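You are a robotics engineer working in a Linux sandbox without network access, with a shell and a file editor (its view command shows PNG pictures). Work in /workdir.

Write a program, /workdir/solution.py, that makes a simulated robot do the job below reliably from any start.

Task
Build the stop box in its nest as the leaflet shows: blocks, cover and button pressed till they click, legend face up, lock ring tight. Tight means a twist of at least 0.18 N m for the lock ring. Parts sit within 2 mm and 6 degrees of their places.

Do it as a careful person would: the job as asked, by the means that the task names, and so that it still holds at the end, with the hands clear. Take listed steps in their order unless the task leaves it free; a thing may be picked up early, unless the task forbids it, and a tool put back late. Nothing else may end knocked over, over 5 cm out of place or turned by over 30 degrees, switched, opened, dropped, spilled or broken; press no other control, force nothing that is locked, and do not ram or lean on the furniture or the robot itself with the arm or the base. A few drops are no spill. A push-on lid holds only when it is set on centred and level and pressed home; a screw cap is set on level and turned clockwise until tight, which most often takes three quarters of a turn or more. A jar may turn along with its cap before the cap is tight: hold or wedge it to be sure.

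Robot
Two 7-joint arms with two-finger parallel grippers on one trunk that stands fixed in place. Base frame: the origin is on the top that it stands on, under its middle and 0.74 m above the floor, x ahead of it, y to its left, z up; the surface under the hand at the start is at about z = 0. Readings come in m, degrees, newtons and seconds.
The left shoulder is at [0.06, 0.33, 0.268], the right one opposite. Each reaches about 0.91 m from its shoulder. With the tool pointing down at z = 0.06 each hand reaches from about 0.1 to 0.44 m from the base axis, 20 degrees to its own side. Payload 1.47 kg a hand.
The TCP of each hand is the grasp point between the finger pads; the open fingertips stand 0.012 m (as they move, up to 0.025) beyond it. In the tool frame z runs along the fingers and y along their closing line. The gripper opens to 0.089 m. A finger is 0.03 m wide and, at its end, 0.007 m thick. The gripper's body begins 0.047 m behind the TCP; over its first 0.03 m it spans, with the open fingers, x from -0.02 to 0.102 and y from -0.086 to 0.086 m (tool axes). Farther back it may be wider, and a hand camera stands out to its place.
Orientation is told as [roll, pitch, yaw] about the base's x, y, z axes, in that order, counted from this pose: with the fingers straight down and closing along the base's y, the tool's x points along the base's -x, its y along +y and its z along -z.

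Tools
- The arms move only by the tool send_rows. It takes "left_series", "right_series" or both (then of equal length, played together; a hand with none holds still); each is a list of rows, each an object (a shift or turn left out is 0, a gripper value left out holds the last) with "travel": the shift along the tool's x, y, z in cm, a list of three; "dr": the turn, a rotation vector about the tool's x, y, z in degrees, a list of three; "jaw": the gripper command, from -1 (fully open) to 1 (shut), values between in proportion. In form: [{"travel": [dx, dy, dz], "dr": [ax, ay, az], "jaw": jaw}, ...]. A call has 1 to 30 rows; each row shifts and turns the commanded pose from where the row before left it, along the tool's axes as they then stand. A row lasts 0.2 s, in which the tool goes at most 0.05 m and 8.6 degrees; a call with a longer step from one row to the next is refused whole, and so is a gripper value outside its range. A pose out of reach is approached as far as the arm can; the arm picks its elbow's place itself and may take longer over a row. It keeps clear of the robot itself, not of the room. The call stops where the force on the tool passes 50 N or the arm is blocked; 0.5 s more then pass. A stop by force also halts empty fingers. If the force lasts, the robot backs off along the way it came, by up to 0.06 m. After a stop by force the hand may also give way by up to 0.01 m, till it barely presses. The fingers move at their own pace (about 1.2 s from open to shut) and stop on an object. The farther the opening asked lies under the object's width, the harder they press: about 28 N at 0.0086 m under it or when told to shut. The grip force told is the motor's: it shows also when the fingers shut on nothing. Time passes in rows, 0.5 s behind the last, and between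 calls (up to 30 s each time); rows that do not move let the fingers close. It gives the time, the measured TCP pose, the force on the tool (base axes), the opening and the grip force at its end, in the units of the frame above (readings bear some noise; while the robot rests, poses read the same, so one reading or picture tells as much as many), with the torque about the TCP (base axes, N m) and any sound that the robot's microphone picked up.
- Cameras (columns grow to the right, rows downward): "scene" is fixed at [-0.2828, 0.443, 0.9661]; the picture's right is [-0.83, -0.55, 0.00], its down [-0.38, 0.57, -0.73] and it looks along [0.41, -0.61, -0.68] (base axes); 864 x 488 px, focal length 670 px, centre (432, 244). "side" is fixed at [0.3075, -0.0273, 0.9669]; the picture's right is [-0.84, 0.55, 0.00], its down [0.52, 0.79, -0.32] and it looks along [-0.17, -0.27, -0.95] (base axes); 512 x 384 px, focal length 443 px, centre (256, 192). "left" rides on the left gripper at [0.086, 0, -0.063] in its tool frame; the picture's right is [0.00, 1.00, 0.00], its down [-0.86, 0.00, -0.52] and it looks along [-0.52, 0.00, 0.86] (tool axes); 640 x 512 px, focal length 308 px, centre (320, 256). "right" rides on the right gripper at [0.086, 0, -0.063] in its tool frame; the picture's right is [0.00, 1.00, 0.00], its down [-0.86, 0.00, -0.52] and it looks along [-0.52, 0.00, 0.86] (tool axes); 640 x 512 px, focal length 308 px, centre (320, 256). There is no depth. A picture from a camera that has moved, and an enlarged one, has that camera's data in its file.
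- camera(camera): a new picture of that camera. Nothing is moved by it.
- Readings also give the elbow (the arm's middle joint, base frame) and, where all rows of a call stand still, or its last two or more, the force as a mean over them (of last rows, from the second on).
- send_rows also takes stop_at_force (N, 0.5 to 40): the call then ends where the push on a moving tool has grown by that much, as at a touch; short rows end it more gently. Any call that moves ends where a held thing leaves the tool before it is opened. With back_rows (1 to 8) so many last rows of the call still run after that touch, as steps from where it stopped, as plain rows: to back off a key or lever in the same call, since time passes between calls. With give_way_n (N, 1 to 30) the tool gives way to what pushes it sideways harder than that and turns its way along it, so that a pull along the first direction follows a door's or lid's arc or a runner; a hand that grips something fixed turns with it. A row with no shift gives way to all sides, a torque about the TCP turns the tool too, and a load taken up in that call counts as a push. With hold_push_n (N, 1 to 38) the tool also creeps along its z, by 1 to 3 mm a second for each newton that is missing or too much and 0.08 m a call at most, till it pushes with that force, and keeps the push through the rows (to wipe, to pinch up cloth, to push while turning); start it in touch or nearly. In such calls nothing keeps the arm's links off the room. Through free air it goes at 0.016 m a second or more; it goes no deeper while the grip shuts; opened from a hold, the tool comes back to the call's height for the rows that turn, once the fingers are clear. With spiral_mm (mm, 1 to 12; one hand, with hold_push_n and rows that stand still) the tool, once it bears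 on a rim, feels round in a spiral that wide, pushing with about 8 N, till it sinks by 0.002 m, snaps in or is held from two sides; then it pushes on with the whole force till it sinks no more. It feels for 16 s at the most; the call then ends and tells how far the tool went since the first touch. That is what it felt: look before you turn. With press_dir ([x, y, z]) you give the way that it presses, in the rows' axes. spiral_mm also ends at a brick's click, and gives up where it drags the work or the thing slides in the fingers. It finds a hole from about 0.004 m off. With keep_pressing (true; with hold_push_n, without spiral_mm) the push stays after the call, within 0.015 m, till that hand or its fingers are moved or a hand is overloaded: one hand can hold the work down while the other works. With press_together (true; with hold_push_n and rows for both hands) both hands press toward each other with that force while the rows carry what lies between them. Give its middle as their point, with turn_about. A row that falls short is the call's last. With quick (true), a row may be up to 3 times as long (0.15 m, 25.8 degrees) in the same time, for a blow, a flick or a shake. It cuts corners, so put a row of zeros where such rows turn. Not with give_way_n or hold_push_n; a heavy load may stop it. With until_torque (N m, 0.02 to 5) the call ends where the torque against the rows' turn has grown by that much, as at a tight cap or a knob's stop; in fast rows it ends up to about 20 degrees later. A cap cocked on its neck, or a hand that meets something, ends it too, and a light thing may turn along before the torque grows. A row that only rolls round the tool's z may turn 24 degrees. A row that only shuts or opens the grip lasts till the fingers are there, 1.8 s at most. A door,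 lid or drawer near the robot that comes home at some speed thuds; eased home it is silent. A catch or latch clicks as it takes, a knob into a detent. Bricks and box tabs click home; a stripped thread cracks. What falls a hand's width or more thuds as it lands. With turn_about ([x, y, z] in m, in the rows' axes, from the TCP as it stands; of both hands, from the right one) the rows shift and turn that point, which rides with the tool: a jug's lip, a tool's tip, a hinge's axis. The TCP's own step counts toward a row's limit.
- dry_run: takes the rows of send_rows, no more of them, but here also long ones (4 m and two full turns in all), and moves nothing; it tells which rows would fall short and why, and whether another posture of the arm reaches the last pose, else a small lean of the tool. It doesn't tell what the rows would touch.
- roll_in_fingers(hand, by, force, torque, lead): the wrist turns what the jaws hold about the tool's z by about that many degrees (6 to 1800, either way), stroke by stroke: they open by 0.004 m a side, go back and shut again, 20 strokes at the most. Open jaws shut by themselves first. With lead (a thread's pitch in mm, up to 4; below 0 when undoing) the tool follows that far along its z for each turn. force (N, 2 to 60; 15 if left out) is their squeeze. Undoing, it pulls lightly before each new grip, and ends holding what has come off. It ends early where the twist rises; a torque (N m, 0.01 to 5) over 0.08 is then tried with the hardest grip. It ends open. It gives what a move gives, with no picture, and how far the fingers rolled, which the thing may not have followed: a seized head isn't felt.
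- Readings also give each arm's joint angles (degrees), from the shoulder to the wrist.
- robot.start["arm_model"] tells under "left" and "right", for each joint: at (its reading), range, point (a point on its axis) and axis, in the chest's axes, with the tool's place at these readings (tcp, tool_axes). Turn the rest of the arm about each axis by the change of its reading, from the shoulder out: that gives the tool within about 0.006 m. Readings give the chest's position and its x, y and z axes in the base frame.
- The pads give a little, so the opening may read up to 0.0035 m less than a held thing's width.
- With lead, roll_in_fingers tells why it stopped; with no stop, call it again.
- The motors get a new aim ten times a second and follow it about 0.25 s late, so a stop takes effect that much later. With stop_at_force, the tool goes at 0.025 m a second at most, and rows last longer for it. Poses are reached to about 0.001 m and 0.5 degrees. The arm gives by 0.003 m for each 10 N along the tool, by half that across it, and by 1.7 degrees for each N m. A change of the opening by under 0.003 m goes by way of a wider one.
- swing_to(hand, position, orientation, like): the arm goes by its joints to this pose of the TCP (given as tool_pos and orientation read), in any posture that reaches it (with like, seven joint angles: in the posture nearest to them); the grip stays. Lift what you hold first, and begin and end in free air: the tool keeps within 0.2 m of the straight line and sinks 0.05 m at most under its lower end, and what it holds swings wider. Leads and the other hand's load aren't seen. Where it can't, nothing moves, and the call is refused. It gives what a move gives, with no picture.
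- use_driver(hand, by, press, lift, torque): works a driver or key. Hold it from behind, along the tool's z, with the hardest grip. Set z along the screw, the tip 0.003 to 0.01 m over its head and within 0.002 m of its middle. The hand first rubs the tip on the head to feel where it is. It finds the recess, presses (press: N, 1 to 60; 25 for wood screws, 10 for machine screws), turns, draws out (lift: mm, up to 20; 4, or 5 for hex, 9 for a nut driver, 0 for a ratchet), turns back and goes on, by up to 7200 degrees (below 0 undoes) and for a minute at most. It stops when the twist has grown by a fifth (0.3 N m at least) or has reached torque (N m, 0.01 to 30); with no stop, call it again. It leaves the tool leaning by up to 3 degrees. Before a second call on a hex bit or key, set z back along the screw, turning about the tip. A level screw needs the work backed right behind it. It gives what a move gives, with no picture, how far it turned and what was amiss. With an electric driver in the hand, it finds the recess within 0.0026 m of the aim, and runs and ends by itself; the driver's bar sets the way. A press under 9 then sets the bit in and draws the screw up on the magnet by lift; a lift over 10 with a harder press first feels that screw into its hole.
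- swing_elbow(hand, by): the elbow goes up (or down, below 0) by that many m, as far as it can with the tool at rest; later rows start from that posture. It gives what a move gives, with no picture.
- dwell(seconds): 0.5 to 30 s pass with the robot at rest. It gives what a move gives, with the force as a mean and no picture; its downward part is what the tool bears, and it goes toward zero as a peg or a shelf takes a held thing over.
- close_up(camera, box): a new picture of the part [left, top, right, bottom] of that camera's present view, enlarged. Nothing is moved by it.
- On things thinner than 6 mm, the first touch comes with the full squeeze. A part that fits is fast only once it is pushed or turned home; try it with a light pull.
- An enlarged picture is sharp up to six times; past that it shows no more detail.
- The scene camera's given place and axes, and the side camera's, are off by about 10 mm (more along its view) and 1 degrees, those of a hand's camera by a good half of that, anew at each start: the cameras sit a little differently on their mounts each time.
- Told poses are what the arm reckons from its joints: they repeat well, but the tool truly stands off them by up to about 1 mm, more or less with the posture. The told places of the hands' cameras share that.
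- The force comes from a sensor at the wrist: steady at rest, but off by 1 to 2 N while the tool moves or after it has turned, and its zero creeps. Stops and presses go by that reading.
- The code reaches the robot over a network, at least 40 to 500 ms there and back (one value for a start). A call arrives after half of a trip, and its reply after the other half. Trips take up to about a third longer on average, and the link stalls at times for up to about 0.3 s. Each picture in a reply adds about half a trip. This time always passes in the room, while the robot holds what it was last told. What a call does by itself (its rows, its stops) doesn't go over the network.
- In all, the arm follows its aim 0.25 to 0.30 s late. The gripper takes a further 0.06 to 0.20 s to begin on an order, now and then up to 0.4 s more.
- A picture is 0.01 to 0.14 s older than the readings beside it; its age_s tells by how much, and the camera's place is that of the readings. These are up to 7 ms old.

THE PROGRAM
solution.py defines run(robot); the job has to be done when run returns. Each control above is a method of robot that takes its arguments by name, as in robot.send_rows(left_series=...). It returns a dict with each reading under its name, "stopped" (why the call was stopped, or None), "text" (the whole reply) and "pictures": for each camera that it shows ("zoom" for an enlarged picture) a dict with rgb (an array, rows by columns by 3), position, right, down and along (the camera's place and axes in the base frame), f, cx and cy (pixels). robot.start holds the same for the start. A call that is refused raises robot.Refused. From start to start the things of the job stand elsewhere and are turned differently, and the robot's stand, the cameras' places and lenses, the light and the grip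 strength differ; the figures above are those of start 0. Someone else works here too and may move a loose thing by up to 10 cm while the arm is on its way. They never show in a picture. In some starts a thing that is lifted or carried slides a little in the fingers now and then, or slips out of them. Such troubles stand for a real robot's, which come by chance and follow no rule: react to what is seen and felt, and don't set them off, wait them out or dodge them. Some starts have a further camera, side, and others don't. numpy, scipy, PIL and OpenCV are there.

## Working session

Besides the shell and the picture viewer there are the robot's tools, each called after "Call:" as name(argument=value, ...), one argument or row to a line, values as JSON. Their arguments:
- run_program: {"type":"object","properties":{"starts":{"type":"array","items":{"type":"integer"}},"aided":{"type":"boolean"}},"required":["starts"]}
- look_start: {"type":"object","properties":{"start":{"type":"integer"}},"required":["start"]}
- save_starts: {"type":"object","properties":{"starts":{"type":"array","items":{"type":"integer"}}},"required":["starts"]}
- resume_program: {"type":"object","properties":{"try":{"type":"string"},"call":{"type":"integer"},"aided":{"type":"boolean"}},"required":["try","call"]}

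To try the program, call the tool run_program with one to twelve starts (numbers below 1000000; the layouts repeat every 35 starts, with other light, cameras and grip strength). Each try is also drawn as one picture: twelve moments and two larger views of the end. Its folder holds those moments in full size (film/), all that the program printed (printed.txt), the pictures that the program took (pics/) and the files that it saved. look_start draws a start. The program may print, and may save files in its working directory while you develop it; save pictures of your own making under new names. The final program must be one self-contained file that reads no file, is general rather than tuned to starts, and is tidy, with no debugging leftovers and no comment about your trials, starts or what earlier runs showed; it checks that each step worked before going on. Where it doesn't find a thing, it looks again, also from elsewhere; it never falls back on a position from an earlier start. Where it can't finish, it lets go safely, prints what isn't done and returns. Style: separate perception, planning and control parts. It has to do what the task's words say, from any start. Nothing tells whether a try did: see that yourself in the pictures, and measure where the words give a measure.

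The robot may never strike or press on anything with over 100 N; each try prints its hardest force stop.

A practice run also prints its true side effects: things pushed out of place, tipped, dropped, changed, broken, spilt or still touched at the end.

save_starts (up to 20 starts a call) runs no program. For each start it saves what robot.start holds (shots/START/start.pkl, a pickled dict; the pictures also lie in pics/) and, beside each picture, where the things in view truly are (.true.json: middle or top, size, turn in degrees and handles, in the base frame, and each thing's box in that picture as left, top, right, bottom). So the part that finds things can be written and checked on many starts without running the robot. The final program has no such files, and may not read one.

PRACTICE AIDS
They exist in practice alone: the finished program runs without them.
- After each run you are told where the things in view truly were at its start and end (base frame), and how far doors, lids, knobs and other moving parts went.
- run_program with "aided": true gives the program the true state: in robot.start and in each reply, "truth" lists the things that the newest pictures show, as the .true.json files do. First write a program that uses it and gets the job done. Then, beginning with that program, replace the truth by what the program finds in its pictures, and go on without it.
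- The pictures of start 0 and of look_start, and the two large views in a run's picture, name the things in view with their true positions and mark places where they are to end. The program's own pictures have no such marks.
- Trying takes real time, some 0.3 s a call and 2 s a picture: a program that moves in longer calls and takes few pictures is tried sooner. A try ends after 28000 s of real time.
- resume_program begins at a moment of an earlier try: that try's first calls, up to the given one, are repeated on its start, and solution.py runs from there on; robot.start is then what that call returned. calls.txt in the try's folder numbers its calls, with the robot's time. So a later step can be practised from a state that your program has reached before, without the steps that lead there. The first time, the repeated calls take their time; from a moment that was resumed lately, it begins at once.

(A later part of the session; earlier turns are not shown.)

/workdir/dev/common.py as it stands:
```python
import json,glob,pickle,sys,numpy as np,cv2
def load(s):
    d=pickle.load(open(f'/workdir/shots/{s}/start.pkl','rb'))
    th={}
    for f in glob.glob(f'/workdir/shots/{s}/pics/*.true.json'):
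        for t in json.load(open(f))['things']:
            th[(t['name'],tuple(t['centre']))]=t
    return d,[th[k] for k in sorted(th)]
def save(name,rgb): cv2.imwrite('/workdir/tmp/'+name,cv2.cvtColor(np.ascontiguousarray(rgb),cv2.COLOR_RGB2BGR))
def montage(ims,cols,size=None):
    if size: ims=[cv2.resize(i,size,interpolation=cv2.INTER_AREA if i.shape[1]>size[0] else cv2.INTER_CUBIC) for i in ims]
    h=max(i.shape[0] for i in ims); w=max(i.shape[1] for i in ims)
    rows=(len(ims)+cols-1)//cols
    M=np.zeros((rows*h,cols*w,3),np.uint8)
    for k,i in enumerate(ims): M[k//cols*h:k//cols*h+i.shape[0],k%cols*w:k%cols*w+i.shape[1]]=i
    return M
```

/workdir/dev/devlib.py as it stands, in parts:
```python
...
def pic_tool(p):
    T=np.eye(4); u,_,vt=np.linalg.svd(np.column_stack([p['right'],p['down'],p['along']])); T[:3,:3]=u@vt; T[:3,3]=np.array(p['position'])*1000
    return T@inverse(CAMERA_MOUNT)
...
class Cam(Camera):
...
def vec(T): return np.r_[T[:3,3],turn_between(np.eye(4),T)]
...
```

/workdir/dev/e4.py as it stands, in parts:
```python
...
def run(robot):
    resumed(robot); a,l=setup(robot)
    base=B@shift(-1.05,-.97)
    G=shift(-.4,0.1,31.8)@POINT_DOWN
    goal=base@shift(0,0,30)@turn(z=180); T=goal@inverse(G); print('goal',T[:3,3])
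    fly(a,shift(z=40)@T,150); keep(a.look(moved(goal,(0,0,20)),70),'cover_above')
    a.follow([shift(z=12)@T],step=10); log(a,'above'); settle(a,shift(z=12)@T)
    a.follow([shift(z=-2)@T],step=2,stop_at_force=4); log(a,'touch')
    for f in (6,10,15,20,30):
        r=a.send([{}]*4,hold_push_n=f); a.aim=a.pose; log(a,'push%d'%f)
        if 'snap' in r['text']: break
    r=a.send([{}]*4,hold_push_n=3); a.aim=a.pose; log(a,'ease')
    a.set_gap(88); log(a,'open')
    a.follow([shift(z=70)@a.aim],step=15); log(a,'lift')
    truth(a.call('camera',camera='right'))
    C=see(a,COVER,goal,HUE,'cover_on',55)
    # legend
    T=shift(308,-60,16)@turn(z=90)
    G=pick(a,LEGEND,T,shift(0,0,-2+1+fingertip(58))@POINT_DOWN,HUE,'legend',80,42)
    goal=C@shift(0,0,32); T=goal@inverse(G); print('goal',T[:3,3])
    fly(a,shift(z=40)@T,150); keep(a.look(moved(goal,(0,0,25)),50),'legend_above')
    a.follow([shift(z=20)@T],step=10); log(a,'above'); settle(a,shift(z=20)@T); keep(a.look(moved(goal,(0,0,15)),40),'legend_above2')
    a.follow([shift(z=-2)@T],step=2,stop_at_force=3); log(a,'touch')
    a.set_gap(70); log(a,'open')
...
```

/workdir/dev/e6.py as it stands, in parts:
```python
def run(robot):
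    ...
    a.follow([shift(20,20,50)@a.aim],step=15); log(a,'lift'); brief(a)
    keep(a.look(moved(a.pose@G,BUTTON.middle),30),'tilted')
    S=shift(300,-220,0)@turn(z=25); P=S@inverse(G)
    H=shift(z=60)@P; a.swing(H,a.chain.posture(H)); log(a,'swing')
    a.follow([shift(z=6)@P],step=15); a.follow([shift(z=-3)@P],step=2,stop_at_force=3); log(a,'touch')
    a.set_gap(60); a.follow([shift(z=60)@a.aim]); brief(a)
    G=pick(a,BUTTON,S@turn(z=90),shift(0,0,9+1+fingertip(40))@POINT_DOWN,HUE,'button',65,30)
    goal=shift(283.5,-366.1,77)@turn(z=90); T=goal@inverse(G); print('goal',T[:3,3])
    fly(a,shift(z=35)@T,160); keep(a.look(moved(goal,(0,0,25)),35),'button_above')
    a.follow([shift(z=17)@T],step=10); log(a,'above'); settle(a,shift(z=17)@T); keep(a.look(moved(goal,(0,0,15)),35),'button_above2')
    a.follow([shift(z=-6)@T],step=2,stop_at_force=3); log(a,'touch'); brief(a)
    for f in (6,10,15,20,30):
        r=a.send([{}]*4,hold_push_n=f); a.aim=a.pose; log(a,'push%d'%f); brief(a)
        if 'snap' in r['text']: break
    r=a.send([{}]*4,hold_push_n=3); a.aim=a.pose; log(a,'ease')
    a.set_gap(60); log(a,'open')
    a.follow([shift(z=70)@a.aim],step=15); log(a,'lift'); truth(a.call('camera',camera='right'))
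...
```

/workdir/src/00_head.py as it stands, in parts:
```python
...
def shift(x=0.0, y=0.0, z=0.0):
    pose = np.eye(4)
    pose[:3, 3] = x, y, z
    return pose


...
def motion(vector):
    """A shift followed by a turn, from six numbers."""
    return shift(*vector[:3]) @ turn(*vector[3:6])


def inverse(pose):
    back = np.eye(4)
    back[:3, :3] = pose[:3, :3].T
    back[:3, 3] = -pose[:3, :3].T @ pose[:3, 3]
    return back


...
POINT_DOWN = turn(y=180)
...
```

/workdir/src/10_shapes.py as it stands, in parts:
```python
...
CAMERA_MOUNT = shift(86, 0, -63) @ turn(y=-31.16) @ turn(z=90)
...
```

```bash
cd /workdir && cut -c1-200 runs/025_start5/printed.txt | head -52
```

```text
visit 233 -349 -90 [ -6.28 -68.03  -0.   175.6    0.01  72.43  83.71]
z120 t 15.5 err [-0.2  0.  -0.2] [-0.2  0.2 -0.1] F [0.  0.4 0.2] J [-7.3, -66.0, 1.6, 179.9, 1.4, 66.2, 82.7] 
z100 t 17.3 err [-0.3  0.2  0.5] [0. 0. 0.] F [0.1 0.5 0.3] J [18.3, -70.2, -35.5, 180.7, -35.6, 69.6, 108.8] 
z90 t 18.7 err [-0.2  0.  -0.1] [ 0.  -0.2  0. ] F [0.2 0.3 0.3] J [23.2, -72.3, -44.6, 181.0, -44.6, 71.5, 113.9] 
z80 t 19.9 err [ 0.4 -0.2 -0.3] [ 0.  -0.2  0. ] F [0.3 0.4 0.4] J [28.1, -75.4, -53.7, 181.0, -53.7, 74.7, 118.9] 
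z72 t 21.1 err [ 0.2 -0.2 -0.4] [ 0.  -0.2  0. ] F [0.  0.4 0.2] J [31.1, -78.5, -60.0, 181.0, -60.1, 78.0, 121.9] 
z66 t 22.2 err [ 0.  -0.2 -0.2] [-0.1 -0.1 -0. ] F [0.  0.4 0.2] J [32.9, -80.8, -64.5, 181.0, -64.6, 80.3, 123.8] 
up t 24.0 err [-0.1 -0.1  0.2] [ 0.1 -0.1  0. ] F [ 0.2  0.4 -0.1] J [41.5, -87.4, -42.9, 171.8, -42.9, 93.3, 125.9] 
visit 233 -381 90 [ -16.5   -65.43   -0.    174.85    0.01   70.58 -106.51]
z120 t 31.1 err [-0.8  0.4 -0.3] [ 0.1 -0.2 -0.1] F [0.1 0.4 0.2] J [-16.7, -63.3, 0.8, 179.2, 0.5, 64.1, -106.7] 
z100 t 32.5 err [ 0.1 -0.3 -0.4] [ 0.1 -0.4 -0.1] F [0.  0.5 0. ] J [-29.7, -61.9, 20.4, 181.0, 20.1, 60.8, -120.0] 
right hand would fall short: row 1 (row 1: the arm would meet the robot's body; short by 0.009 m and 0.0 degrees; another posture of the arm reaches the last pose)
up t 34.1 err [-0.1  0.4  0.7] [-0.1 -0.2 -0.1] F [0.1 0.3 0. ] J [-31.5, -67.5, 16.3, 174.4, 15.5, 72.7, -119.9] 
visit 233 -365 0 [-11.48 -67.05  -0.   175.32   0.01  71.72 -11.48]
z120 t 38.9 err [-0.5  0.2 -0.1] [ 0.2 -0.1 -0.1] F [-0.1  0.8  0.4] J [-11.1, -64.9, -0.6, 179.6, -0.4, 65.3, -11.3] 
z100 t 40.3 err [ 0.1 -0.1  0.1] [ 0.4 -0.  -0.1] F [0.1 0.7 0.4] J [8.3, -66.3, -29.8, 180.9, -29.5, 65.6, 8.5] 
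z90 t 41.5 err [ 0.3 -0.4  0.2] [ 0.3  0.1 -0.1] F [0.1 0.6 0.3] J [15.8, -69.1, -41.7, 180.9, -41.7, 68.3, 16.3] 
z80 t 42.7 err [ 0.1 -0.3  0.3] [ 0.2 -0.  -0.1] F [0.7 0.6 0.4] J [20.7, -71.5, -50.5, 180.9, -50.5, 70.9, 21.3] 
z72 t 43.9 err [-0.1  0.  -0.2] [ 0.2 -0.1 -0.1] F [0.2 0.5 0.1] J [23.9, -73.7, -57.0, 181.0, -57.0, 73.1, 24.6] 
z66 t 45.2 err [ 0.5 -0.1 -0.2] [ 0.1 -0.  -0.1] F [0.  0.3 0. ] J [25.9, -75.2, -61.3, 181.0, -61.4, 74.6, 26.6] 
up t 46.9 err [ 0.1 -0.2  0.2] [ 0.1  0.1 -0.1] F [0.4 0.5 0. ] J [33.1, -83.7, -41.2, 171.9, -40.9, 89.7, 27.6] 
visit 233 -419 90 [ -27.3   -59.83   -0.    173.06    0.01   66.78 -117.31]
z100 t 52.6 err [-0.5 -0.2 -0.5] [ 0.   0.1 -0. ] F [0.4 0.4 0.3] J [-25.9, -53.5, -2.1, 179.4, -2.0, 54.1, -116.0] 
z80 t 54.1 err [-0.1 -0.4 -0.5] [-0.   0.2  0.1] F [0.  0.4 0. ] J [-20.3, -49.2, -11.7, 181.1, -11.6, 48.2, -110.1] 
z60 t 55.4 err [ 0.   0.3 -0.1] [ 0.   0.1 -0. ] F [0.  0.7 0.2] J [-4.6, -47.8, -37.7, 181.0, -38.1, 47.0, -93.9] 
z50 t 56.6 err [-0.2  0.8 -0.6] [ 0.   0.1 -0. ] F [0.  0.7 0.1] J [-1.8, -45.4, -43.3, 181.1, -43.8, 44.6, -90.8] 
z44 t 57.9 err [-0.1  0.4  0.1] [-0.   0.1  0.1] F [0.2 0.6 0.4] J [-0.8, -43.5, -45.3, 181.1, -46.0, 42.7, -89.7] 
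up t 59.8 err [-0.4  0.   0.2] [-0.1  0.  -0. ] F [ 0.2  0.2 -0.2] J [2.7, -67.1, -30.5, 171.6, -29.0, 74.3, -91.7] 
visit 233 -419 -90 [-27.25 -59.83  -0.   173.06   0.01  66.78  62.74]
z100 t 65.8 err [-0.4  0.5  0. ] [-0.1  0.2 -0.2] F [-0.3  0.5  0.1] J [-27.7, -53.9, 1.1, 179.5, 0.8, 54.4, 62.2] 
z80 t 67.2 err [ 0.3 -0.3 -0.1] [-0.1  0.2 -0.2] F [0.2 0.5 0.3] J [-33.9, -49.3, 11.0, 181.1, 10.9, 48.2, 55.9] 
right hand would fall short: row 1 (row 1: the arm would meet the robot's body; short by 0.015 m and 0.0 degrees; another posture of the arm reaches the last pose)
up t 69.0 err [0.4 0.1 0.7] [ 0.2  0.2 -0.1] F [0.2 0.7 0.2] J [-35.3, -60.7, 8.8, 173.0, 8.2, 67.3, 55.8] 
visit 179 -472 -50 [-50.09 -63.44  -0.   174.24   0.01  69.2   -0.1 ]
z100 t 73.0 err [-0.2 -0.2 -0.4] [ 0.2 -0.2  0. ] F [0.1 0.6 0.5] J [-49.7, -57.5, -0.8, 180.8, -0.6, 57.0, 0.1] 
z80 t 74.4 err [0.2 0.2 0.2] [ 0.3 -0.1  0. ] F [-0.1  0.3  0.3] J [-25.7, -59.7, -38.6, 180.8, -38.5, 59.0, 24.7] 
z60 t 75.8 err [-0.3 -0.3  0.1] [ 0.2 -0.1  0. ] F [0.  0.5 0.2] J [-18.0, -59.9, -53.6, 180.8, -53.7, 59.4, 32.6] 
z40 t 77.5 err [ 0.  -0.5 -0.3] [ 0.2 -0.1 -0.1] F [0.2 0.4 0.2] J [-8.8, -64.8, -70.4, 179.9, -70.1, 64.8, 40.9] 
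z28 t 78.9 err [-0.1 -0.5  0.1] [ 0.1 -0.1  0. ] F [0.  0.4 0.3] J [-7.2, -61.1, -74.6, 179.8, -74.3, 61.2, 42.4] 
up t 81.1 err [-0.3  0.6 -0.1] [ 0.1 -0.  -0.1] F [-0.2  0.4  0.2] J [-5.0, -80.6, -42.1, 170.9, -41.4, 87.2, 38.8] 
visit 179 -472 40 [-50.13 -63.43  -0.   174.23   0.01  69.19 -90.14]
z100 t 86.5 err [0.  0.2 0.5] [-0.  -0.2 -0. ] F [0.1 0.9 0.1] J [-49.6, -58.1, -0.2, 180.8, -0.5, 57.2, -89.5] 
z80 t 88.2 err [-0.2  0.  -0.6] [0.1 0.  0.1] F [ 0.   0.5 -0.2] J [-25.8, -59.6, -38.4, 181.0, -38.7, 58.9, -65.1] 
z60 t 89.5 err [-0.4 -0.1 -0.6] [-0.   0.1  0.1] F [-0.1  0.3  0.2] J [-18.1, -59.9, -53.6, 181.0, -53.9, 59.3, -57.2] 
z40 t 91.3 err [ 0.   0.  -0.5] [0.1 0.  0.1] F [-0.1  0.5  0.2] J [-8.7, -64.6, -70.4, 180.0, -70.3, 64.6, -48.7] 
z28 t 92.6 err [-0.1 -0.2  0.2] [0.1 0.  0.1] F [0.  0.8 0.5] J [-7.3, -61.2, -74.4, 179.9, -74.3, 61.3, -47.4] 
up t 94.8 err [-0.1  0.5  0.1] [-0.1 -0.   0.1] F [ 0.1  0.8 -0.2] J [-4.9, -80.6, -42.0, 171.0, -41.4, 87.3, -50.9] 
visit 179 -472 -140 [-50.08 -63.39  -0.   174.22   0.01  69.17  89.91]
z100 t 100.6 err [ 0.   0.3 -0.3] [ 0.1  0.2 -0.1] F [ 0.3  0.4 -0.1] J [-49.9, -58.1, 0.3, 181.0, 0.0, 57.0, 90.1] 
z80 t 102.0 err [-0.4 -0.1 -0.1] [ 0.  -0.4  0. ] F [-0.3  0.3 -0.1] J [-26.1, -59.9, -38.7, 181.0, -38.7, 59.0, 114.5] 
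z60 t 103.4 err [ 0.2 -0.1 -0.3] [ 0.  -0.2  0. ] F [0.  0.2 0.3] J [-18.1, -59.8, -53.4, 180.9, -53.7, 59.2, 122.7] 
z40 t 105.2 err [ 0.2 -0.6 -0.2] [-0.  -0.2 -0.1] F [-0.2 -0.1  0. ] J [-8.9, -64.7, -70.4, 179.9, -70.2, 64.6, 130.9] 
```

```bash
cd /workdir/dev && ls ../runs/011_start0 ../runs/012_start0 ../runs/006_start0 | head -80; python3 - <<'E'
from devlib import *
import glob
ims=[]
cam=Cam(CAMERA_MOUNT@motion([-2.07,2.88,1.41,-.57,-.09,-.12]))
for f in sorted(glob.glob('/workdir/runs/0[01]*_start0/*.pkl')):
    n=f.split('/')[-1][:-4]
    if n.startswith(('legend','ring','cover_on','cover_above','button_above')):
        im=pickle.load(open(f,'rb'))['rgb'][::-1,::-1].copy(); cv2.putText(im,f.split('/')[-2][:3]+n,(10,30),0,1,(255,0,255),2); ims.append(im)
print(len(ims)); save('o.png',montage(ims,5,(384,307)))
E
```

```text
../runs/006_start0:
base.pkl
calls.txt
film
film.png
gland.pkl
gland_above.pkl
gland_held.pkl
gland_held2.pkl
gland_in.pkl
green.pkl
green_above.pkl
green_held.pkl
green_held2.pkl
green_in.pkl
pics
printed.txt
red1.pkl
red1_above.pkl
red1_held.pkl
red1_held2.pkl
red1_in.pkl
red2.pkl
red2_above.pkl
red2_held.pkl
red2_held2.pkl
red2_in.pkl
solution.py

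../runs/011_start0:
calls.txt
cover_above.pkl
cover_on.pkl
film
film.png
legend.pkl
legend_above.pkl
legend_above2.pkl
legend_held.pkl
legend_on.pkl
pics
printed.txt
ring.pkl
ring_above.pkl
ring_above2.pkl
ring_held.pkl
ring_touch.pkl
solution.py

../runs/012_start0:
calls.txt
film
film.png
pics
printed.txt
roll0.pkl
roll1.pkl
roll2.pkl
roll3.pkl
roll4.pkl
roll5.pkl
roll6.pkl
roll7.pkl
solution.py
23
```

View /workdir/tmp/o.png

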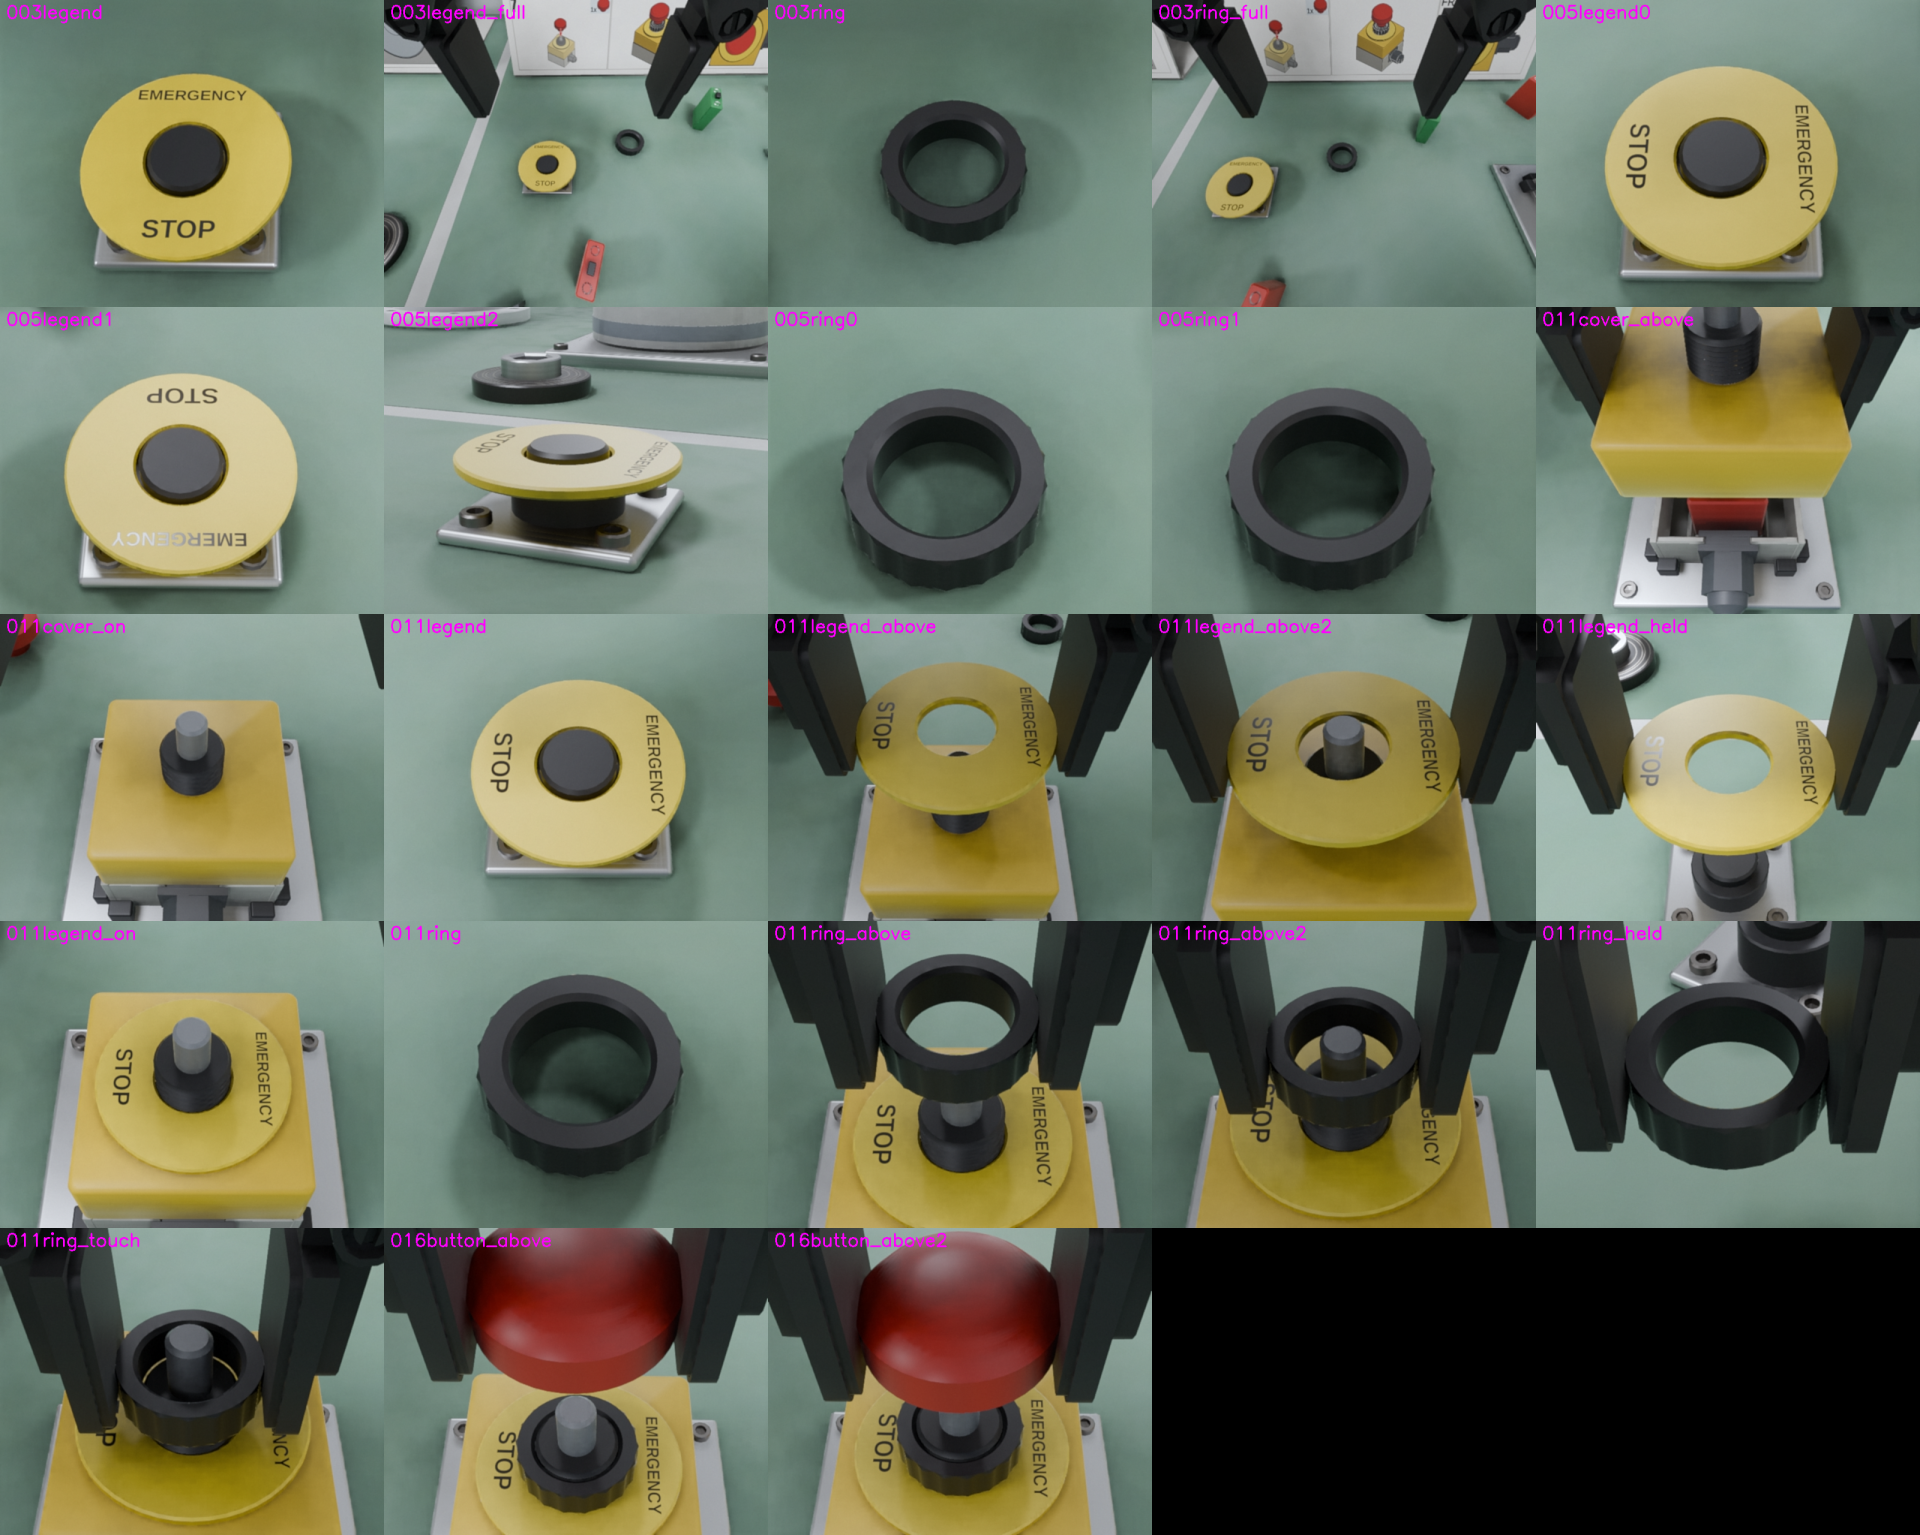

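```bash
cd /workdir && cat dev/e5.py; for r in 013 014 015; do echo == $r; sed -n '/^def run/,$p' runs/${r}_start0/solution.py; done; cut -c1-170 runs/014_start0/printed.txt | head -30; cut -c1-190 runs/015_start0/printed.txt | head -40; grep -n "snap\|pop" runs/00[6-9]_start0/printed.txt | cut -c1-60,140-300
```

```text
import time
def run(robot):
    resumed(robot); a,l=setup(robot)
    for i in range(3):
        a.set_gap(30); log(a,'shut')
        r=a.send([{'dr':[0,0,24],'travel':[0,0,.01]}]*7,until_torque=0.08); log(a,'turn'); brief(a)
        a.set_gap(42); log(a,'open'); brief(a)
        if 'torque' in r['text'].split('chest axes')[-1] or r['stopped']: break
        a.send([{'dr':[0,0,-24]}]*7); log(a,'back')
    H=down(283.5,-366.1,95.5,150); a.aim=a.pose; a.follow([H]); a.swing(H,a.chain.posture(H)); log(a,'start')
    a.set_gap(0); log(a,'shut')
    for i in range(14):
        r=a.send([{'dr':[0,0,2]}]*1+[{}]); log(a,'step')
        if 'pop' in r['text'] or 'crack' in r['text'] or a.reading('torque')[2]>.8: break
    brief(a)
    a.set_gap(42); log(a,'open'); brief(a)
== 013
def run(robot):
    resumed(robot); a,l=setup(robot)
    a.set_gap(42); log(a,'open'); brief(a)
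    t=time.time()
    for i in range(5):
        r=a.call('roll_in_fingers',hand='right',by=[120,720,720,720,360][i],lead=1.5,force=8,torque=0.25); a.aim=a.pose; log(a,'roll'); brief(a); print(time.time()-t)
        if 'torque asked' in r['text']: break
== 014
def run(robot):
    resumed(robot); a,l=setup(robot)
    a.set_gap(42); log(a,'open')
    t=time.time()
    z=101.5
    def P(z,yaw): return down(283.5,-366.1,z,yaw)
    H=P(z,281); a.follow([P(z,180),H],swing=8); a.swing(H,a.chain.posture(H)); log(a,'start'); 
    for i in range(9):
        step=[24,24,24,12,12,12,24,24,24][i]; n=216//step
        a.set_gap(30); log(a,'shut')
        r=a.send([{'dr':[0,0,step],'travel':[0,0,.15*step/360]}]*n,until_torque=0.1); log(a,'turn'); 
        z-=1.5*216/360
        a.set_gap(42); brief(a)
        if r['stopped']: break
        a.send([{'dr':[0,0,-24]}]*9); log(a,'back'); print(time.time()-t)
== 015
def run(robot):
    resumed(robot); a,l=setup(robot)
    for i in range(3):
        a.set_gap(30); log(a,'shut')
        r=a.send([{'dr':[0,0,24],'travel':[0,0,.01]}]*7,until_torque=0.08); log(a,'turn'); brief(a)
        a.set_gap(42); log(a,'open'); brief(a)
        if 'torque' in r['text'].split('chest axes')[-1] or r['stopped']: break
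        a.send([{'dr':[0,0,-24]}]*7); log(a,'back')
    H=down(283.5,-366.1,95.5,150); a.aim=a.pose; a.follow([H]); a.swing(H,a.chain.posture(H)); log(a,'start')
    a.set_gap(0); log(a,'shut')
    for i in range(14):
        r=a.send([{'dr':[0,0,2]}]*1+[{}]); log(a,'step')
        if 'pop' in r['text'] or 'crack' in r['text'] or a.reading('torque')[2]>.8: break
    brief(a)
    a.set_gap(42); log(a,'open'); brief(a)
open t 217.7 [ 283.5 -366.8  101.6] [0.2, 0.0, 90.1] err [ 0.   0.  -0.1] F [-0.2  0.   0. ] T [0.01, -0.03, 0.0] gap 41.6 0.1 J [-9.8, -41.1, 0.6, 173.7, 0.5, 47.6, 80.2
start t 224.9 [ 283.6 -365.7  101.6] [0.0, 0.0, -79.0] err [0.1 0.4 0.1] F [ 0.1 -0.2 -0.1] T [0.03, 0.01, 0.0] gap 41.6 0.0 J [-9.8, -41.4, 0.9, 173.9, 0.8, 47.5, -110.7
shut t 226.1 [ 283.5 -365.7  101.6] [0.0, 0.0, -79.0] err [0.  0.4 0.1] F [-0.4  0.1  0. ] T [0.0, 0.0, 0.0] gap 32.8 7.2 J [-9.7, -41.5, 0.7, 173.9, 0.7, 47.5, -110.6] [
turn t 228.5 [ 282.9 -366.   100.3] [0.0, 0.1, 64.9] err [-0.6  0.1 -1.2] F [-1.1 -0.1  0.1] T [0.08, -0.04, -0.01] gap 32.8 6.7 J [-47.5, -53.3, 46.6, 171.4, 42.4, 59.4,
     [('plate', [0.284, -0.365, 0.064], -90.0, 0, [0.062, 0.065]), ('cover', [0.283, -0.365, 0.06], 90.0, 0, [0.029, 0.09]), ('ring', [0.283, -0.365, 0.078], 144.0, 0, [0
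back t 232.2 [ 283.3 -365.6  100.4] [-0.2, 0.1, -78.9] err [-0.2  0.5 -1.1] F [-0.1 -0.2  0.2] T [0.03, -0.01, -0.01] gap 42.5 0.0 J [-9.7, -41.1, 0.8, 173.9, 0.8, 47.4, 
11.749365329742432
shut t 233.1 [ 283.6 -366.4  100.6] [-0.2, 0.1, -78.9] err [ 0.1 -0.3 -0.9] F [-0.6 -0.3  0.1] T [0.0, -0.01, 0.02] gap 32.8 5.6 J [-9.9, -40.9, 0.8, 173.8, 0.8, 47.3, -1
turn t 235.5 [ 283.5 -365.8   99.5] [-0.1, 0.0, 64.7] err [ 0.   0.3 -2. ] F [-0.9  0.4  0.1] T [0.03, -0.03, -0.01] gap 32.8 5.8 J [-47.5, -53.1, 46.7, 171.5, 42.7, 59.1
     [('plate', [0.284, -0.365, 0.064], -90.0, 0, [0.062, 0.065]), ('cover', [0.283, -0.365, 0.06], 90.0, 0, [0.029, 0.09]), ('ring', [0.283, -0.365, 0.077], -71.0, 0, [0
back t 239.0 [ 283.7 -365.9   99.8] [-0.1, 0.0, -78.9] err [ 0.2  0.2 -1.7] F [-0.1  0.  -0.1] T [0.01, -0.01, -0.02] gap 42.5 0.0 J [-9.3, -40.9, 0.3, 174.0, 0.2, 47.1, 
19.612983226776123
shut t 240.2 [ 283.8 -365.8   99.8] [-0.1, 0.0, -79.0] err [ 0.3  0.3 -1.7] F [-0.2 -0.1  0.4] T [0.0, -0.04, 0.0] gap 32.8 5.8 J [-9.3, -40.9, 0.4, 174.0, 0.3, 47.1, -11
turn t 242.6 [ 283.2 -365.8   99. ] [0.1, 0.2, 64.6] err [-0.3  0.3 -2.5] F [-2.2 -1.8  0.9] T [0.06, 0.11, 0.05] gap 32.8 5.4 J [-47.5, -52.8, 46.8, 171.4, 42.5, 58.9, 7
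     [('plate', [0.284, -0.365, 0.064], -90.0, 0, [0.062, 0.065]), ('cover', [0.283, -0.365, 0.06], 90.0, 0, [0.029, 0.09]), ('ring', [0.283, -0.365, 0.076], 74.0, 0, [0.
back t 246.2 [ 283.2 -366.    99.1] [-0.1, 0.0, -78.8] err [-0.3  0.1 -2.4] F [0.1 0.  0.1] T [0.0, 0.02, 0.01] gap 42.5 0.0 J [-9.7, -40.9, 0.8, 174.1, 0.7, 46.9, -110.7
28.389677047729492
shut t 247.2 [ 283.2 -366.    99.1] [-0.1, 0.0, -78.8] err [-0.3  0.1 -2.4] F [0.2 0.2 0.3] T [-0.04, -0.02, 0.02] gap 32.8 5.5 J [-9.7, -40.9, 0.8, 174.1, 0.7, 46.9, -11
turn t 251.8 [ 283.2 -365.9   98.8] [-0.1, 0.1, 65.1] err [-0.3  0.2 -2.7] F [ 0.2 -0.2  0.2] T [0.07, 0.08, 0.0] gap 32.8 5.2 J [-47.4, -52.9, 46.7, 171.5, 42.6, 58.8, 7
     [('plate', [0.283, -0.365, 0.064], -90.0, 0, [0.062, 0.065]), ('cover', [0.283, -0.365, 0.06], 90.0, 0, [0.029, 0.09]), ('ring', [0.283, -0.365, 0.075], -141.0, 0, [
back t 255.5 [ 283.4 -365.9   99.1] [0.0, 0.2, -78.8] err [-0.1  0.2 -2.4] F [0.1 0.2 0. ] T [-0.03, 0.02, 0.0] gap 42.5 0.1 J [-9.8, -40.9, 0.7, 174.1, 0.9, 46.9, -111.1
39.526597023010254
shut t 256.7 [ 283.4 -365.9   99.2] [0.0, 0.2, -78.9] err [-0.1  0.2 -2.3] F [-0.2  0.1  0.3] T [-0.02, 0.03, 0.01] gap 32.8 7.9 J [-9.8, -40.9, 0.8, 174.1, 0.9, 46.9, -1
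turn t 260.9 [ 283.4 -366.3   98.7] [0.0, -0.1, 65.0] err [-0.1 -0.2 -2.8] F [-0.7  0.   0. ] T [0.04, 0.04, 0.02] gap 32.8 7.6 J [-47.6, -52.6, 46.5, 171.5, 42.5, 58.7, 
     [('plate', [0.284, -0.366, 0.064], -90.0, 0, [0.062, 0.065]), ('cover', [0.283, -0.365, 0.06], 90.0, 0, [0.029, 0.09]), ('ring', [0.283, -0.365, 0.075], 3.0, 0, [0.0
back t 264.5 [ 283.6 -365.9   99.2] [-0.1, 0.1, -78.8] err [ 0.1  0.2 -2.3] F [-0.2  0.  -0.1] T [0.01, -0.02, 0.0] gap 42.5 0.1 J [-9.8, -40.8, 0.9, 174.0, 0.9, 46.9, -1
51.10329246520996
shut t 265.7 [ 283.5 -365.8   99.1] [-0.1, 0.1, -78.9] err [ 0.   0.3 -2.4] F [ 0.3 -0.3  0.2] T [0.06, 0.02, 0.0] gap 32.8 6.2 J [-9.9, -40.8, 0.9, 174.0, 0.9, 46.9, -11
turn t 270.3 [ 283.4 -365.8   98.9] [-0.1, 0.0, 64.9] err [-0.1  0.3 -2.6] F [-0.3  0.2 -0.1] T [0.03, 0.02, 0.01] gap 32.8 5.9 J [-47.2, -52.7, 46.5, 171.5, 42.4, 58.6, 
     [('plate', [0.283, -0.365, 0.064], -90.0, 0, [0.062, 0.065]), ('cover', [0.283, -0.365, 0.06], 90.0, 0, [0.029, 0.09]), ('ring', [0.283, -0.365, 0.074], 147.0, 0, [0
shut t 297.6 [ 283.5 -366.    96.5] [0.0, 0.0, -78.9] err [ 0.   0.1 -0.1] F [0.1 0.1 0.1] T [-0.02, 0.0, 0.02] gap 32.8 7.7 J [-10.3, -40.4, 1.5, 174.3, 1.3, 46.0, -111.1] []
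turn t 300.0 [ 283.3 -365.9   95.5] [0.1, -0.1, 112.8] err [-0.2  0.2 -1.1] F [-0.1  0.8  0.1] T [-0.03, -0.04, 0.0] gap 32.8 7.8 J [-39.6, -46.9, 38.2, 172.6, 34.4, 53.1, 33.5] []
     [('plate', [0.284, -0.365, 0.064], -90.0, 0, [0.062, 0.065]), ('cover', [0.283, -0.365, 0.06], 90.0, 0, [0.029, 0.09]), ('ring', [0.283, -0.365, 0.07], 53.0, 0, [0.065, 0.076]), ('butto
open t 301.3 [ 283.4 -365.9   95.4] [0.1, -0.1, 112.8] err [-0.1  0.2 -1.2] F [0.  0.3 0. ] T [-0.05, 0.0, -0.01] gap 42.5 0.0 J [-39.6, -46.9, 38.2, 172.6, 34.4, 53.0, 33.4] []
     [('plate', [0.284, -0.365, 0.064], -90.0, 0, [0.062, 0.065]), ('cover', [0.283, -0.365, 0.06], 90.0, 0, [0.029, 0.09]), ('ring', [0.283, -0.365, 0.07], 53.0, 0, [0.065, 0.075]), ('butto
back t 303.4 [ 283.6 -366.1   95.2] [0.0, -0.1, -78.6] err [ 0.1  0.  -1.4] F [-0.3 -0.4  0.3] T [0.07, -0.05, 0.01] gap 42.5 0.0 J [-10.1, -40.2, 1.4, 174.5, 1.1, 45.7, -111.3] []
shut t 304.6 [ 283.6 -366.    95.2] [0.0, -0.1, -79.1] err [ 0.1  0.1 -1.4] F [-0.3 -0.1  0.3] T [0.02, -0.03, 0.03] gap 32.8 5.6 J [-10.2, -40.2, 1.5, 174.5, 1.3, 45.7, -110.8] []
turn t 306.1 [ 283.1 -365.7   95.2] [0.0, -0.1, -167.6] err [-0.4  0.4 -1.4] F [0.7 0.7 0.9] T [-0.08, 0.06, -0.07] gap 32.8 7.1 J [-25.3, -42.0, 21.0, 174.0, 18.9, 47.8, -34.7] ['stopped in
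     [('plate', [0.283, -0.365, 0.064], -89.0, 0, [0.062, 0.065]), ('cover', [0.283, -0.365, 0.06], 91.0, 0, [0.029, 0.09]), ('ring', [0.283, -0.365, 0.07], -1.0, 0, [0.065, 0.075]), ('butto
open t 307.2 [ 283.  -365.7   95. ] [0.0, -0.1, -167.6] err [-0.5  0.4 -1.6] F [0.4 0.6 0.1] T [-0.09, 0.05, 0.01] gap 42.5 0.1 J [-25.3, -42.0, 21.0, 174.0, 18.9, 47.7, -34.7] []
     [('plate', [0.283, -0.365, 0.064], -89.0, 0, [0.062, 0.065]), ('cover', [0.283, -0.365, 0.06], 91.0, 0, [0.029, 0.09]), ('ring', [0.283, -0.365, 0.07], -1.0, 0, [0.065, 0.075]), ('butto
start t 310.5 [ 283.3 -366.4   95.6] [0.0, 0.0, 149.9] err [-0.2 -0.3  0.1] F [ 0.3  0.7 -0.1] T [-0.1, 0.04, 0.01] gap 42.5 0.1 J [-9.2, -40.3, 0.0, 174.4, 0.0, 45.9, 20.8] []
shut t 311.9 [ 283.5 -366.4   95.9] [0.0, 0.0, 149.9] err [ 0.  -0.3  0.4] F [0.7 1.2 0.4] T [-0.12, -0.02, 0.01] gap 32.8 28.2 J [-9.3, -40.4, 0.2, 174.4, 0.1, 45.9, 20.8] []
step t 312.9 [ 283.7 -366.    95.9] [0.0, 0.0, 148.3] err [0.2 0.1 0.4] F [1.2 0.9 0.5] T [-0.1, 0.1, 0.15] gap 32.8 27.7 J [-9.5, -40.3, 0.5, 174.4, 0.5, 45.9, 22.2] []
step t 313.8 [ 283.8 -366.    95.9] [0.0, 0.0, 146.3] err [0.3 0.1 0.4] F [0.6 0.6 0.1] T [-0.09, 0.05, 0.17] gap 32.8 27.9 J [-9.9, -40.3, 1.1, 174.4, 0.9, 45.9, 24.0] []
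step t 314.8 [ 283.8 -366.    95.9] [0.1, 0.0, 144.4] err [0.3 0.1 0.4] F [0.4 0.4 0. ] T [-0.09, 0.05, 0.22] gap 32.8 27.7 J [-10.2, -40.3, 1.5, 174.4, 1.3, 45.9, 25.7] []
step t 315.8 [ 283.7 -366.    95.9] [0.1, 0.0, 142.5] err [0.2 0.1 0.4] F [0.5 0.7 0.5] T [-0.14, 0.09, 0.23] gap 32.8 27.9 J [-10.5, -40.3, 2.0, 174.4, 1.7, 45.9, 27.3] []
step t 316.8 [ 283.7 -366.    95.9] [0.1, 0.0, 140.3] err [0.2 0.1 0.4] F [0.5 0.5 0.1] T [-0.07, 0.1, 0.23] gap 32.8 27.8 J [-10.9, -40.3, 2.4, 174.4, 2.1, 45.9, 29.1] []
step t 317.8 [ 283.7 -366.    95.9] [0.1, 0.0, 138.6] err [0.2 0.1 0.4] F [0.3 0.2 0.4] T [-0.05, 0.08, 0.28] gap 32.8 27.6 J [-11.2, -40.3, 2.9, 174.4, 2.5, 46.0, 30.6] []
step t 318.8 [ 283.7 -366.    95.9] [0.1, 0.1, 136.4] err [0.2 0.1 0.4] F [0.  0.1 0.3] T [-0.07, 0.03, 0.32] gap 32.8 27.7 J [-11.6, -40.4, 3.4, 174.4, 2.9, 46.0, 32.5] []
step t 319.8 [ 283.6 -366.    95.9] [0.1, 0.1, 134.5] err [0.1 0.1 0.4] F [0.3 0.3 0.1] T [-0.09, 0.07, 0.31] gap 32.8 28.7 J [-12.0, -40.4, 3.8, 174.4, 3.3, 46.0, 34.2] []
step t 320.8 [ 283.6 -365.9   95.9] [0.1, 0.1, 132.6] err [0.1 0.2 0.4] F [0.3 0.5 0.1] T [-0.08, 0.07, 0.32] gap 32.8 27.9 J [-12.3, -40.4, 4.3, 174.4, 3.7, 46.0, 35.8] []
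step t 321.7 [ 283.5 -365.9   95.9] [0.1, 0.1, 130.4] err [0.  0.2 0.4] F [0.2 0.4 0.3] T [-0.09, 0.05, 0.32] gap 32.8 27.8 J [-12.7, -40.4, 4.8, 174.4, 4.1, 46.0, 37.7] []
step t 322.7 [ 283.5 -365.9   95.8] [0.1, 0.1, 128.4] err [0.  0.2 0.3] F [0.  0.6 0.1] T [-0.09, 0.02, 0.25] gap 32.8 27.9 J [-13.0, -40.4, 5.2, 174.4, 4.5, 46.1, 39.4] []
step t 323.7 [ 283.5 -365.9   95.8] [0.1, 0.1, 126.6] err [0.  0.2 0.3] F [0.2 0.  0. ] T [-0.01, 0.05, 0.26] gap 32.8 28.1 J [-13.3, -40.5, 5.6, 174.4, 4.9, 46.1, 41.0] []
step t 324.7 [ 283.5 -365.9   95.8] [0.1, 0.1, 124.5] err [0.  0.2 0.3] F [0.  0.3 0.2] T [-0.07, 0.03, 0.29] gap 32.8 27.9 J [-13.7, -40.5, 6.1, 174.4, 5.3, 46.1, 42.8] []
step t 325.7 [ 283.4 -365.8   95.8] [0.1, 0.1, 122.5] err [-0.1  0.3  0.3] F [0.1 0.4 0.2] T [-0.05, 0.08, 0.31] gap 32.8 27.8 J [-14.0, -40.5, 6.6, 174.4, 5.7, 46.1, 44.5] []
     [('plate', [0.283, -0.365, 0.064], -91.0, 0, [0.062, 0.065]), ('cover', [0.283, -0.365, 0.06], 89.0, 0, [0.029, 0.09]), ('ring', [0.283, -0.365, 0.07], -12.0, 0, [0.065, 0.075]), ('butt
open t 327.2 [ 283.4 -365.8   95.8] [0.1, 0.1, 121.9] err [-0.1  0.3  0.3] F [ 0.3  0.4 -0.3] T [-0.05, 0.02, 0.01] gap 41.6 0.1 J [-14.1, -40.5, 6.7, 174.4, 5.8, 46.1, 45.0] []
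     [('plate', [0.283, -0.365, 0.064], -91.0, 0, [0.062, 0.065]), ('cover', [0.283, -0.365, 0.06], 89.0, 0, [0.029, 0.09]), ('ring', [0.283, -0.365, 0.07], -12.0, 0, [0.065, 0.075]), ('butt
runs/006_start0/printed.txt:16:push20 t 23.4 [ 284.9 -349.5 9] gap 34.0 28.3 J [13.9, 13.3, 74.9] ['heard: snap']
runs/006_start0/printed.txt:18:open t 27.2 [ 284.6 -349.4    0.01] gap 43.9 0.0 J [13.9, 13.3, 75.0] ['heard: pop']
runs/006_start0/printed.txt:32:push10 t 42.8 [ 284.7 -373.9 3] gap 34.0 28.2 J [10.9, 9.8, 71.3] ['heard: snap']
runs/009_start0/printed.txt:5:touch t 104.0 [ 284.  -389.3  ap 14.4 0.1 J [-15.3, -33.7, 0.7, 174.9, 0.6, 38.9, 75.0] ['heard: snap', "stopped in row 7 (right hand): the force on the tool changed by as much as was asked; 
runs/009_start0/printed.txt:16:touch t 117.2 [ 283.4 -365.8 gap 14.0 0.1 J [-9.1, -35.9, 0.0, 176.0, 0.1, 39.8, 80.7] ['heard: snap', "stopped in row 7 (right hand): the force on the tool changed by as much as was asked; 
```

Call:
save_starts(
  starts=[1000,1001,1002,1003,1004,1005,1006,1007,1008,1009,1010,1011,1012,1013,1014,1015,1016,1017,1018,1019],
)

```text
shots/1000: start.pkl, pics/000_scene.true.json, pics/000_right.true.json, pics/000_left.true.json, pics/000_side.true.json
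shots/1001: start.pkl, pics/000_scene.true.json, pics/000_right.true.json, pics/000_left.true.json, pics/000_side.true.json
shots/1002: start.pkl, pics/000_scene.true.json, pics/000_right.true.json, pics/000_left.true.json, pics/000_side.true.json
shots/1003: start.pkl, pics/000_scene.true.json, pics/000_right.true.json, pics/000_left.true.json, pics/000_side.true.json
shots/1004: start.pkl, pics/000_scene.true.json, pics/000_right.true.json, pics/000_left.true.json, pics/000_side.true.json
shots/1005: start.pkl, pics/000_scene.true.json, pics/000_right.true.json, pics/000_left.true.json, pics/000_side.true.json
shots/1006: start.pkl, pics/000_scene.true.json, pics/000_right.true.json, pics/000_left.true.json, pics/000_side.true.json
shots/1007: start.pkl, pics/000_scene.true.json, pics/000_right.true.json, pics/000_left.true.json, pics/000_side.true.json
shots/1008: start.pkl, pics/000_scene.true.json, pics/000_right.true.json, pics/000_left.true.json, pics/000_side.true.json
shots/1009: start.pkl, pics/000_scene.true.json, pics/000_right.true.json, pics/000_left.true.json, pics/000_side.true.json
shots/1010: start.pkl, pics/000_scene.true.json, pics/000_right.true.json, pics/000_left.true.json, pics/000_side.true.json
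shots/1011: start.pkl, pics/000_scene.true.json, pics/000_right.true.json, pics/000_left.true.json, pics/000_side.true.json
shots/1012: start.pkl, pics/000_scene.true.json, pics/000_right.true.json, pics/000_left.true.json, pics/000_side.true.json
shots/1013: start.pkl, pics/000_scene.true.json, pics/000_right.true.json, pics/000_left.true.json, pics/000_side.true.json
shots/1014: start.pkl, pics/000_scene.true.json, pics/000_right.true.json, pics/000_left.true.json, pics/000_side.true.json
shots/1015: start.pkl, pics/000_scene.true.json, pics/000_right.true.json, pics/000_left.true.json, pics/000_side.true.json
shots/1016: start.pkl, pics/000_scene.true.json, pics/000_right.true.json, pics/000_left.true.json, pics/000_side.true.json
shots/1017: start.pkl, pics/000_scene.true.json, pics/000_right.true.json, pics/000_left.true.json, pics/000_side.true.json
shots/1018: start.pkl, pics/000_scene.true.json, pics/000_right.true.json, pics/000_left.true.json, pics/000_side.true.json
shots/1019: start.pkl, pics/000_scene.true.json, pics/000_right.true.json, pics/000_left.true.json, pics/000_side.true.json
```

```bash
cd /workdir/dev && python3 - <<'E'
from devlib import *
out=[]
for s in list(range(35))+list(range(1000,1020)):
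    d,th=load(s)
    row=[]
    for side in ('right','left'):
        P=shift(*np.multiply(d[side+'_tool_pos'],1000)); P[:3,:3]=Rotation.from_euler('xyz',d[side+'_orientation'],degrees=True).as_matrix(); P=P@POINT_DOWN
        p=d['pictures'][side]; v=vec(inverse(P)@pic_tool(p)); row+=list(v)+[p['f']]
    out.append(row)
    if np.abs(row[:3]).max()>1.8 or np.abs(row[3:6]).max()>.45: print(s,np.array(row),d['pictures']['right']['rgb'].shape)
out=np.array(out); print(out.mean(0)); print(out.std(0)); print(out.min(0)); print(out.max(0))
for s in range(1000,1020):
    a=[(t['name'][:9],t['centre'][:2]) for t in load(s)[1] if 'lock' in t['name'] or 'legend' in t['name']]
    b=[(t['name'][:9],t['centre'][:2]) for t in load(s%35)[1] if 'lock' in t['name'] or 'legend' in t['name']]
    if a!=b: print(s,a,b)
E
```

```text
20 [  2.43  -0.47   1.54  -0.08   0.03  -0.03 308.    -0.09  -0.36  -0.66  -0.11  -0.    -0.01 308.  ] (512, 640, 3)
[  0.18   0.04  -0.07  -0.     0.04   0.   308.     0.21  -0.    -0.54  -0.01   0.04   0.   308.  ]
[0.67 0.61 0.3  0.05 0.06 0.06 0.   0.28 0.29 0.22 0.05 0.06 0.06 0.  ]
[ -1.    -1.02  -0.46  -0.11  -0.08  -0.16 308.    -0.29  -0.57  -1.    -0.14  -0.08  -0.14 308.  ]
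[  2.43   1.14   1.54   0.1    0.23   0.12 308.     1.23   0.66   0.44   0.13   0.18   0.2  308.  ]
```

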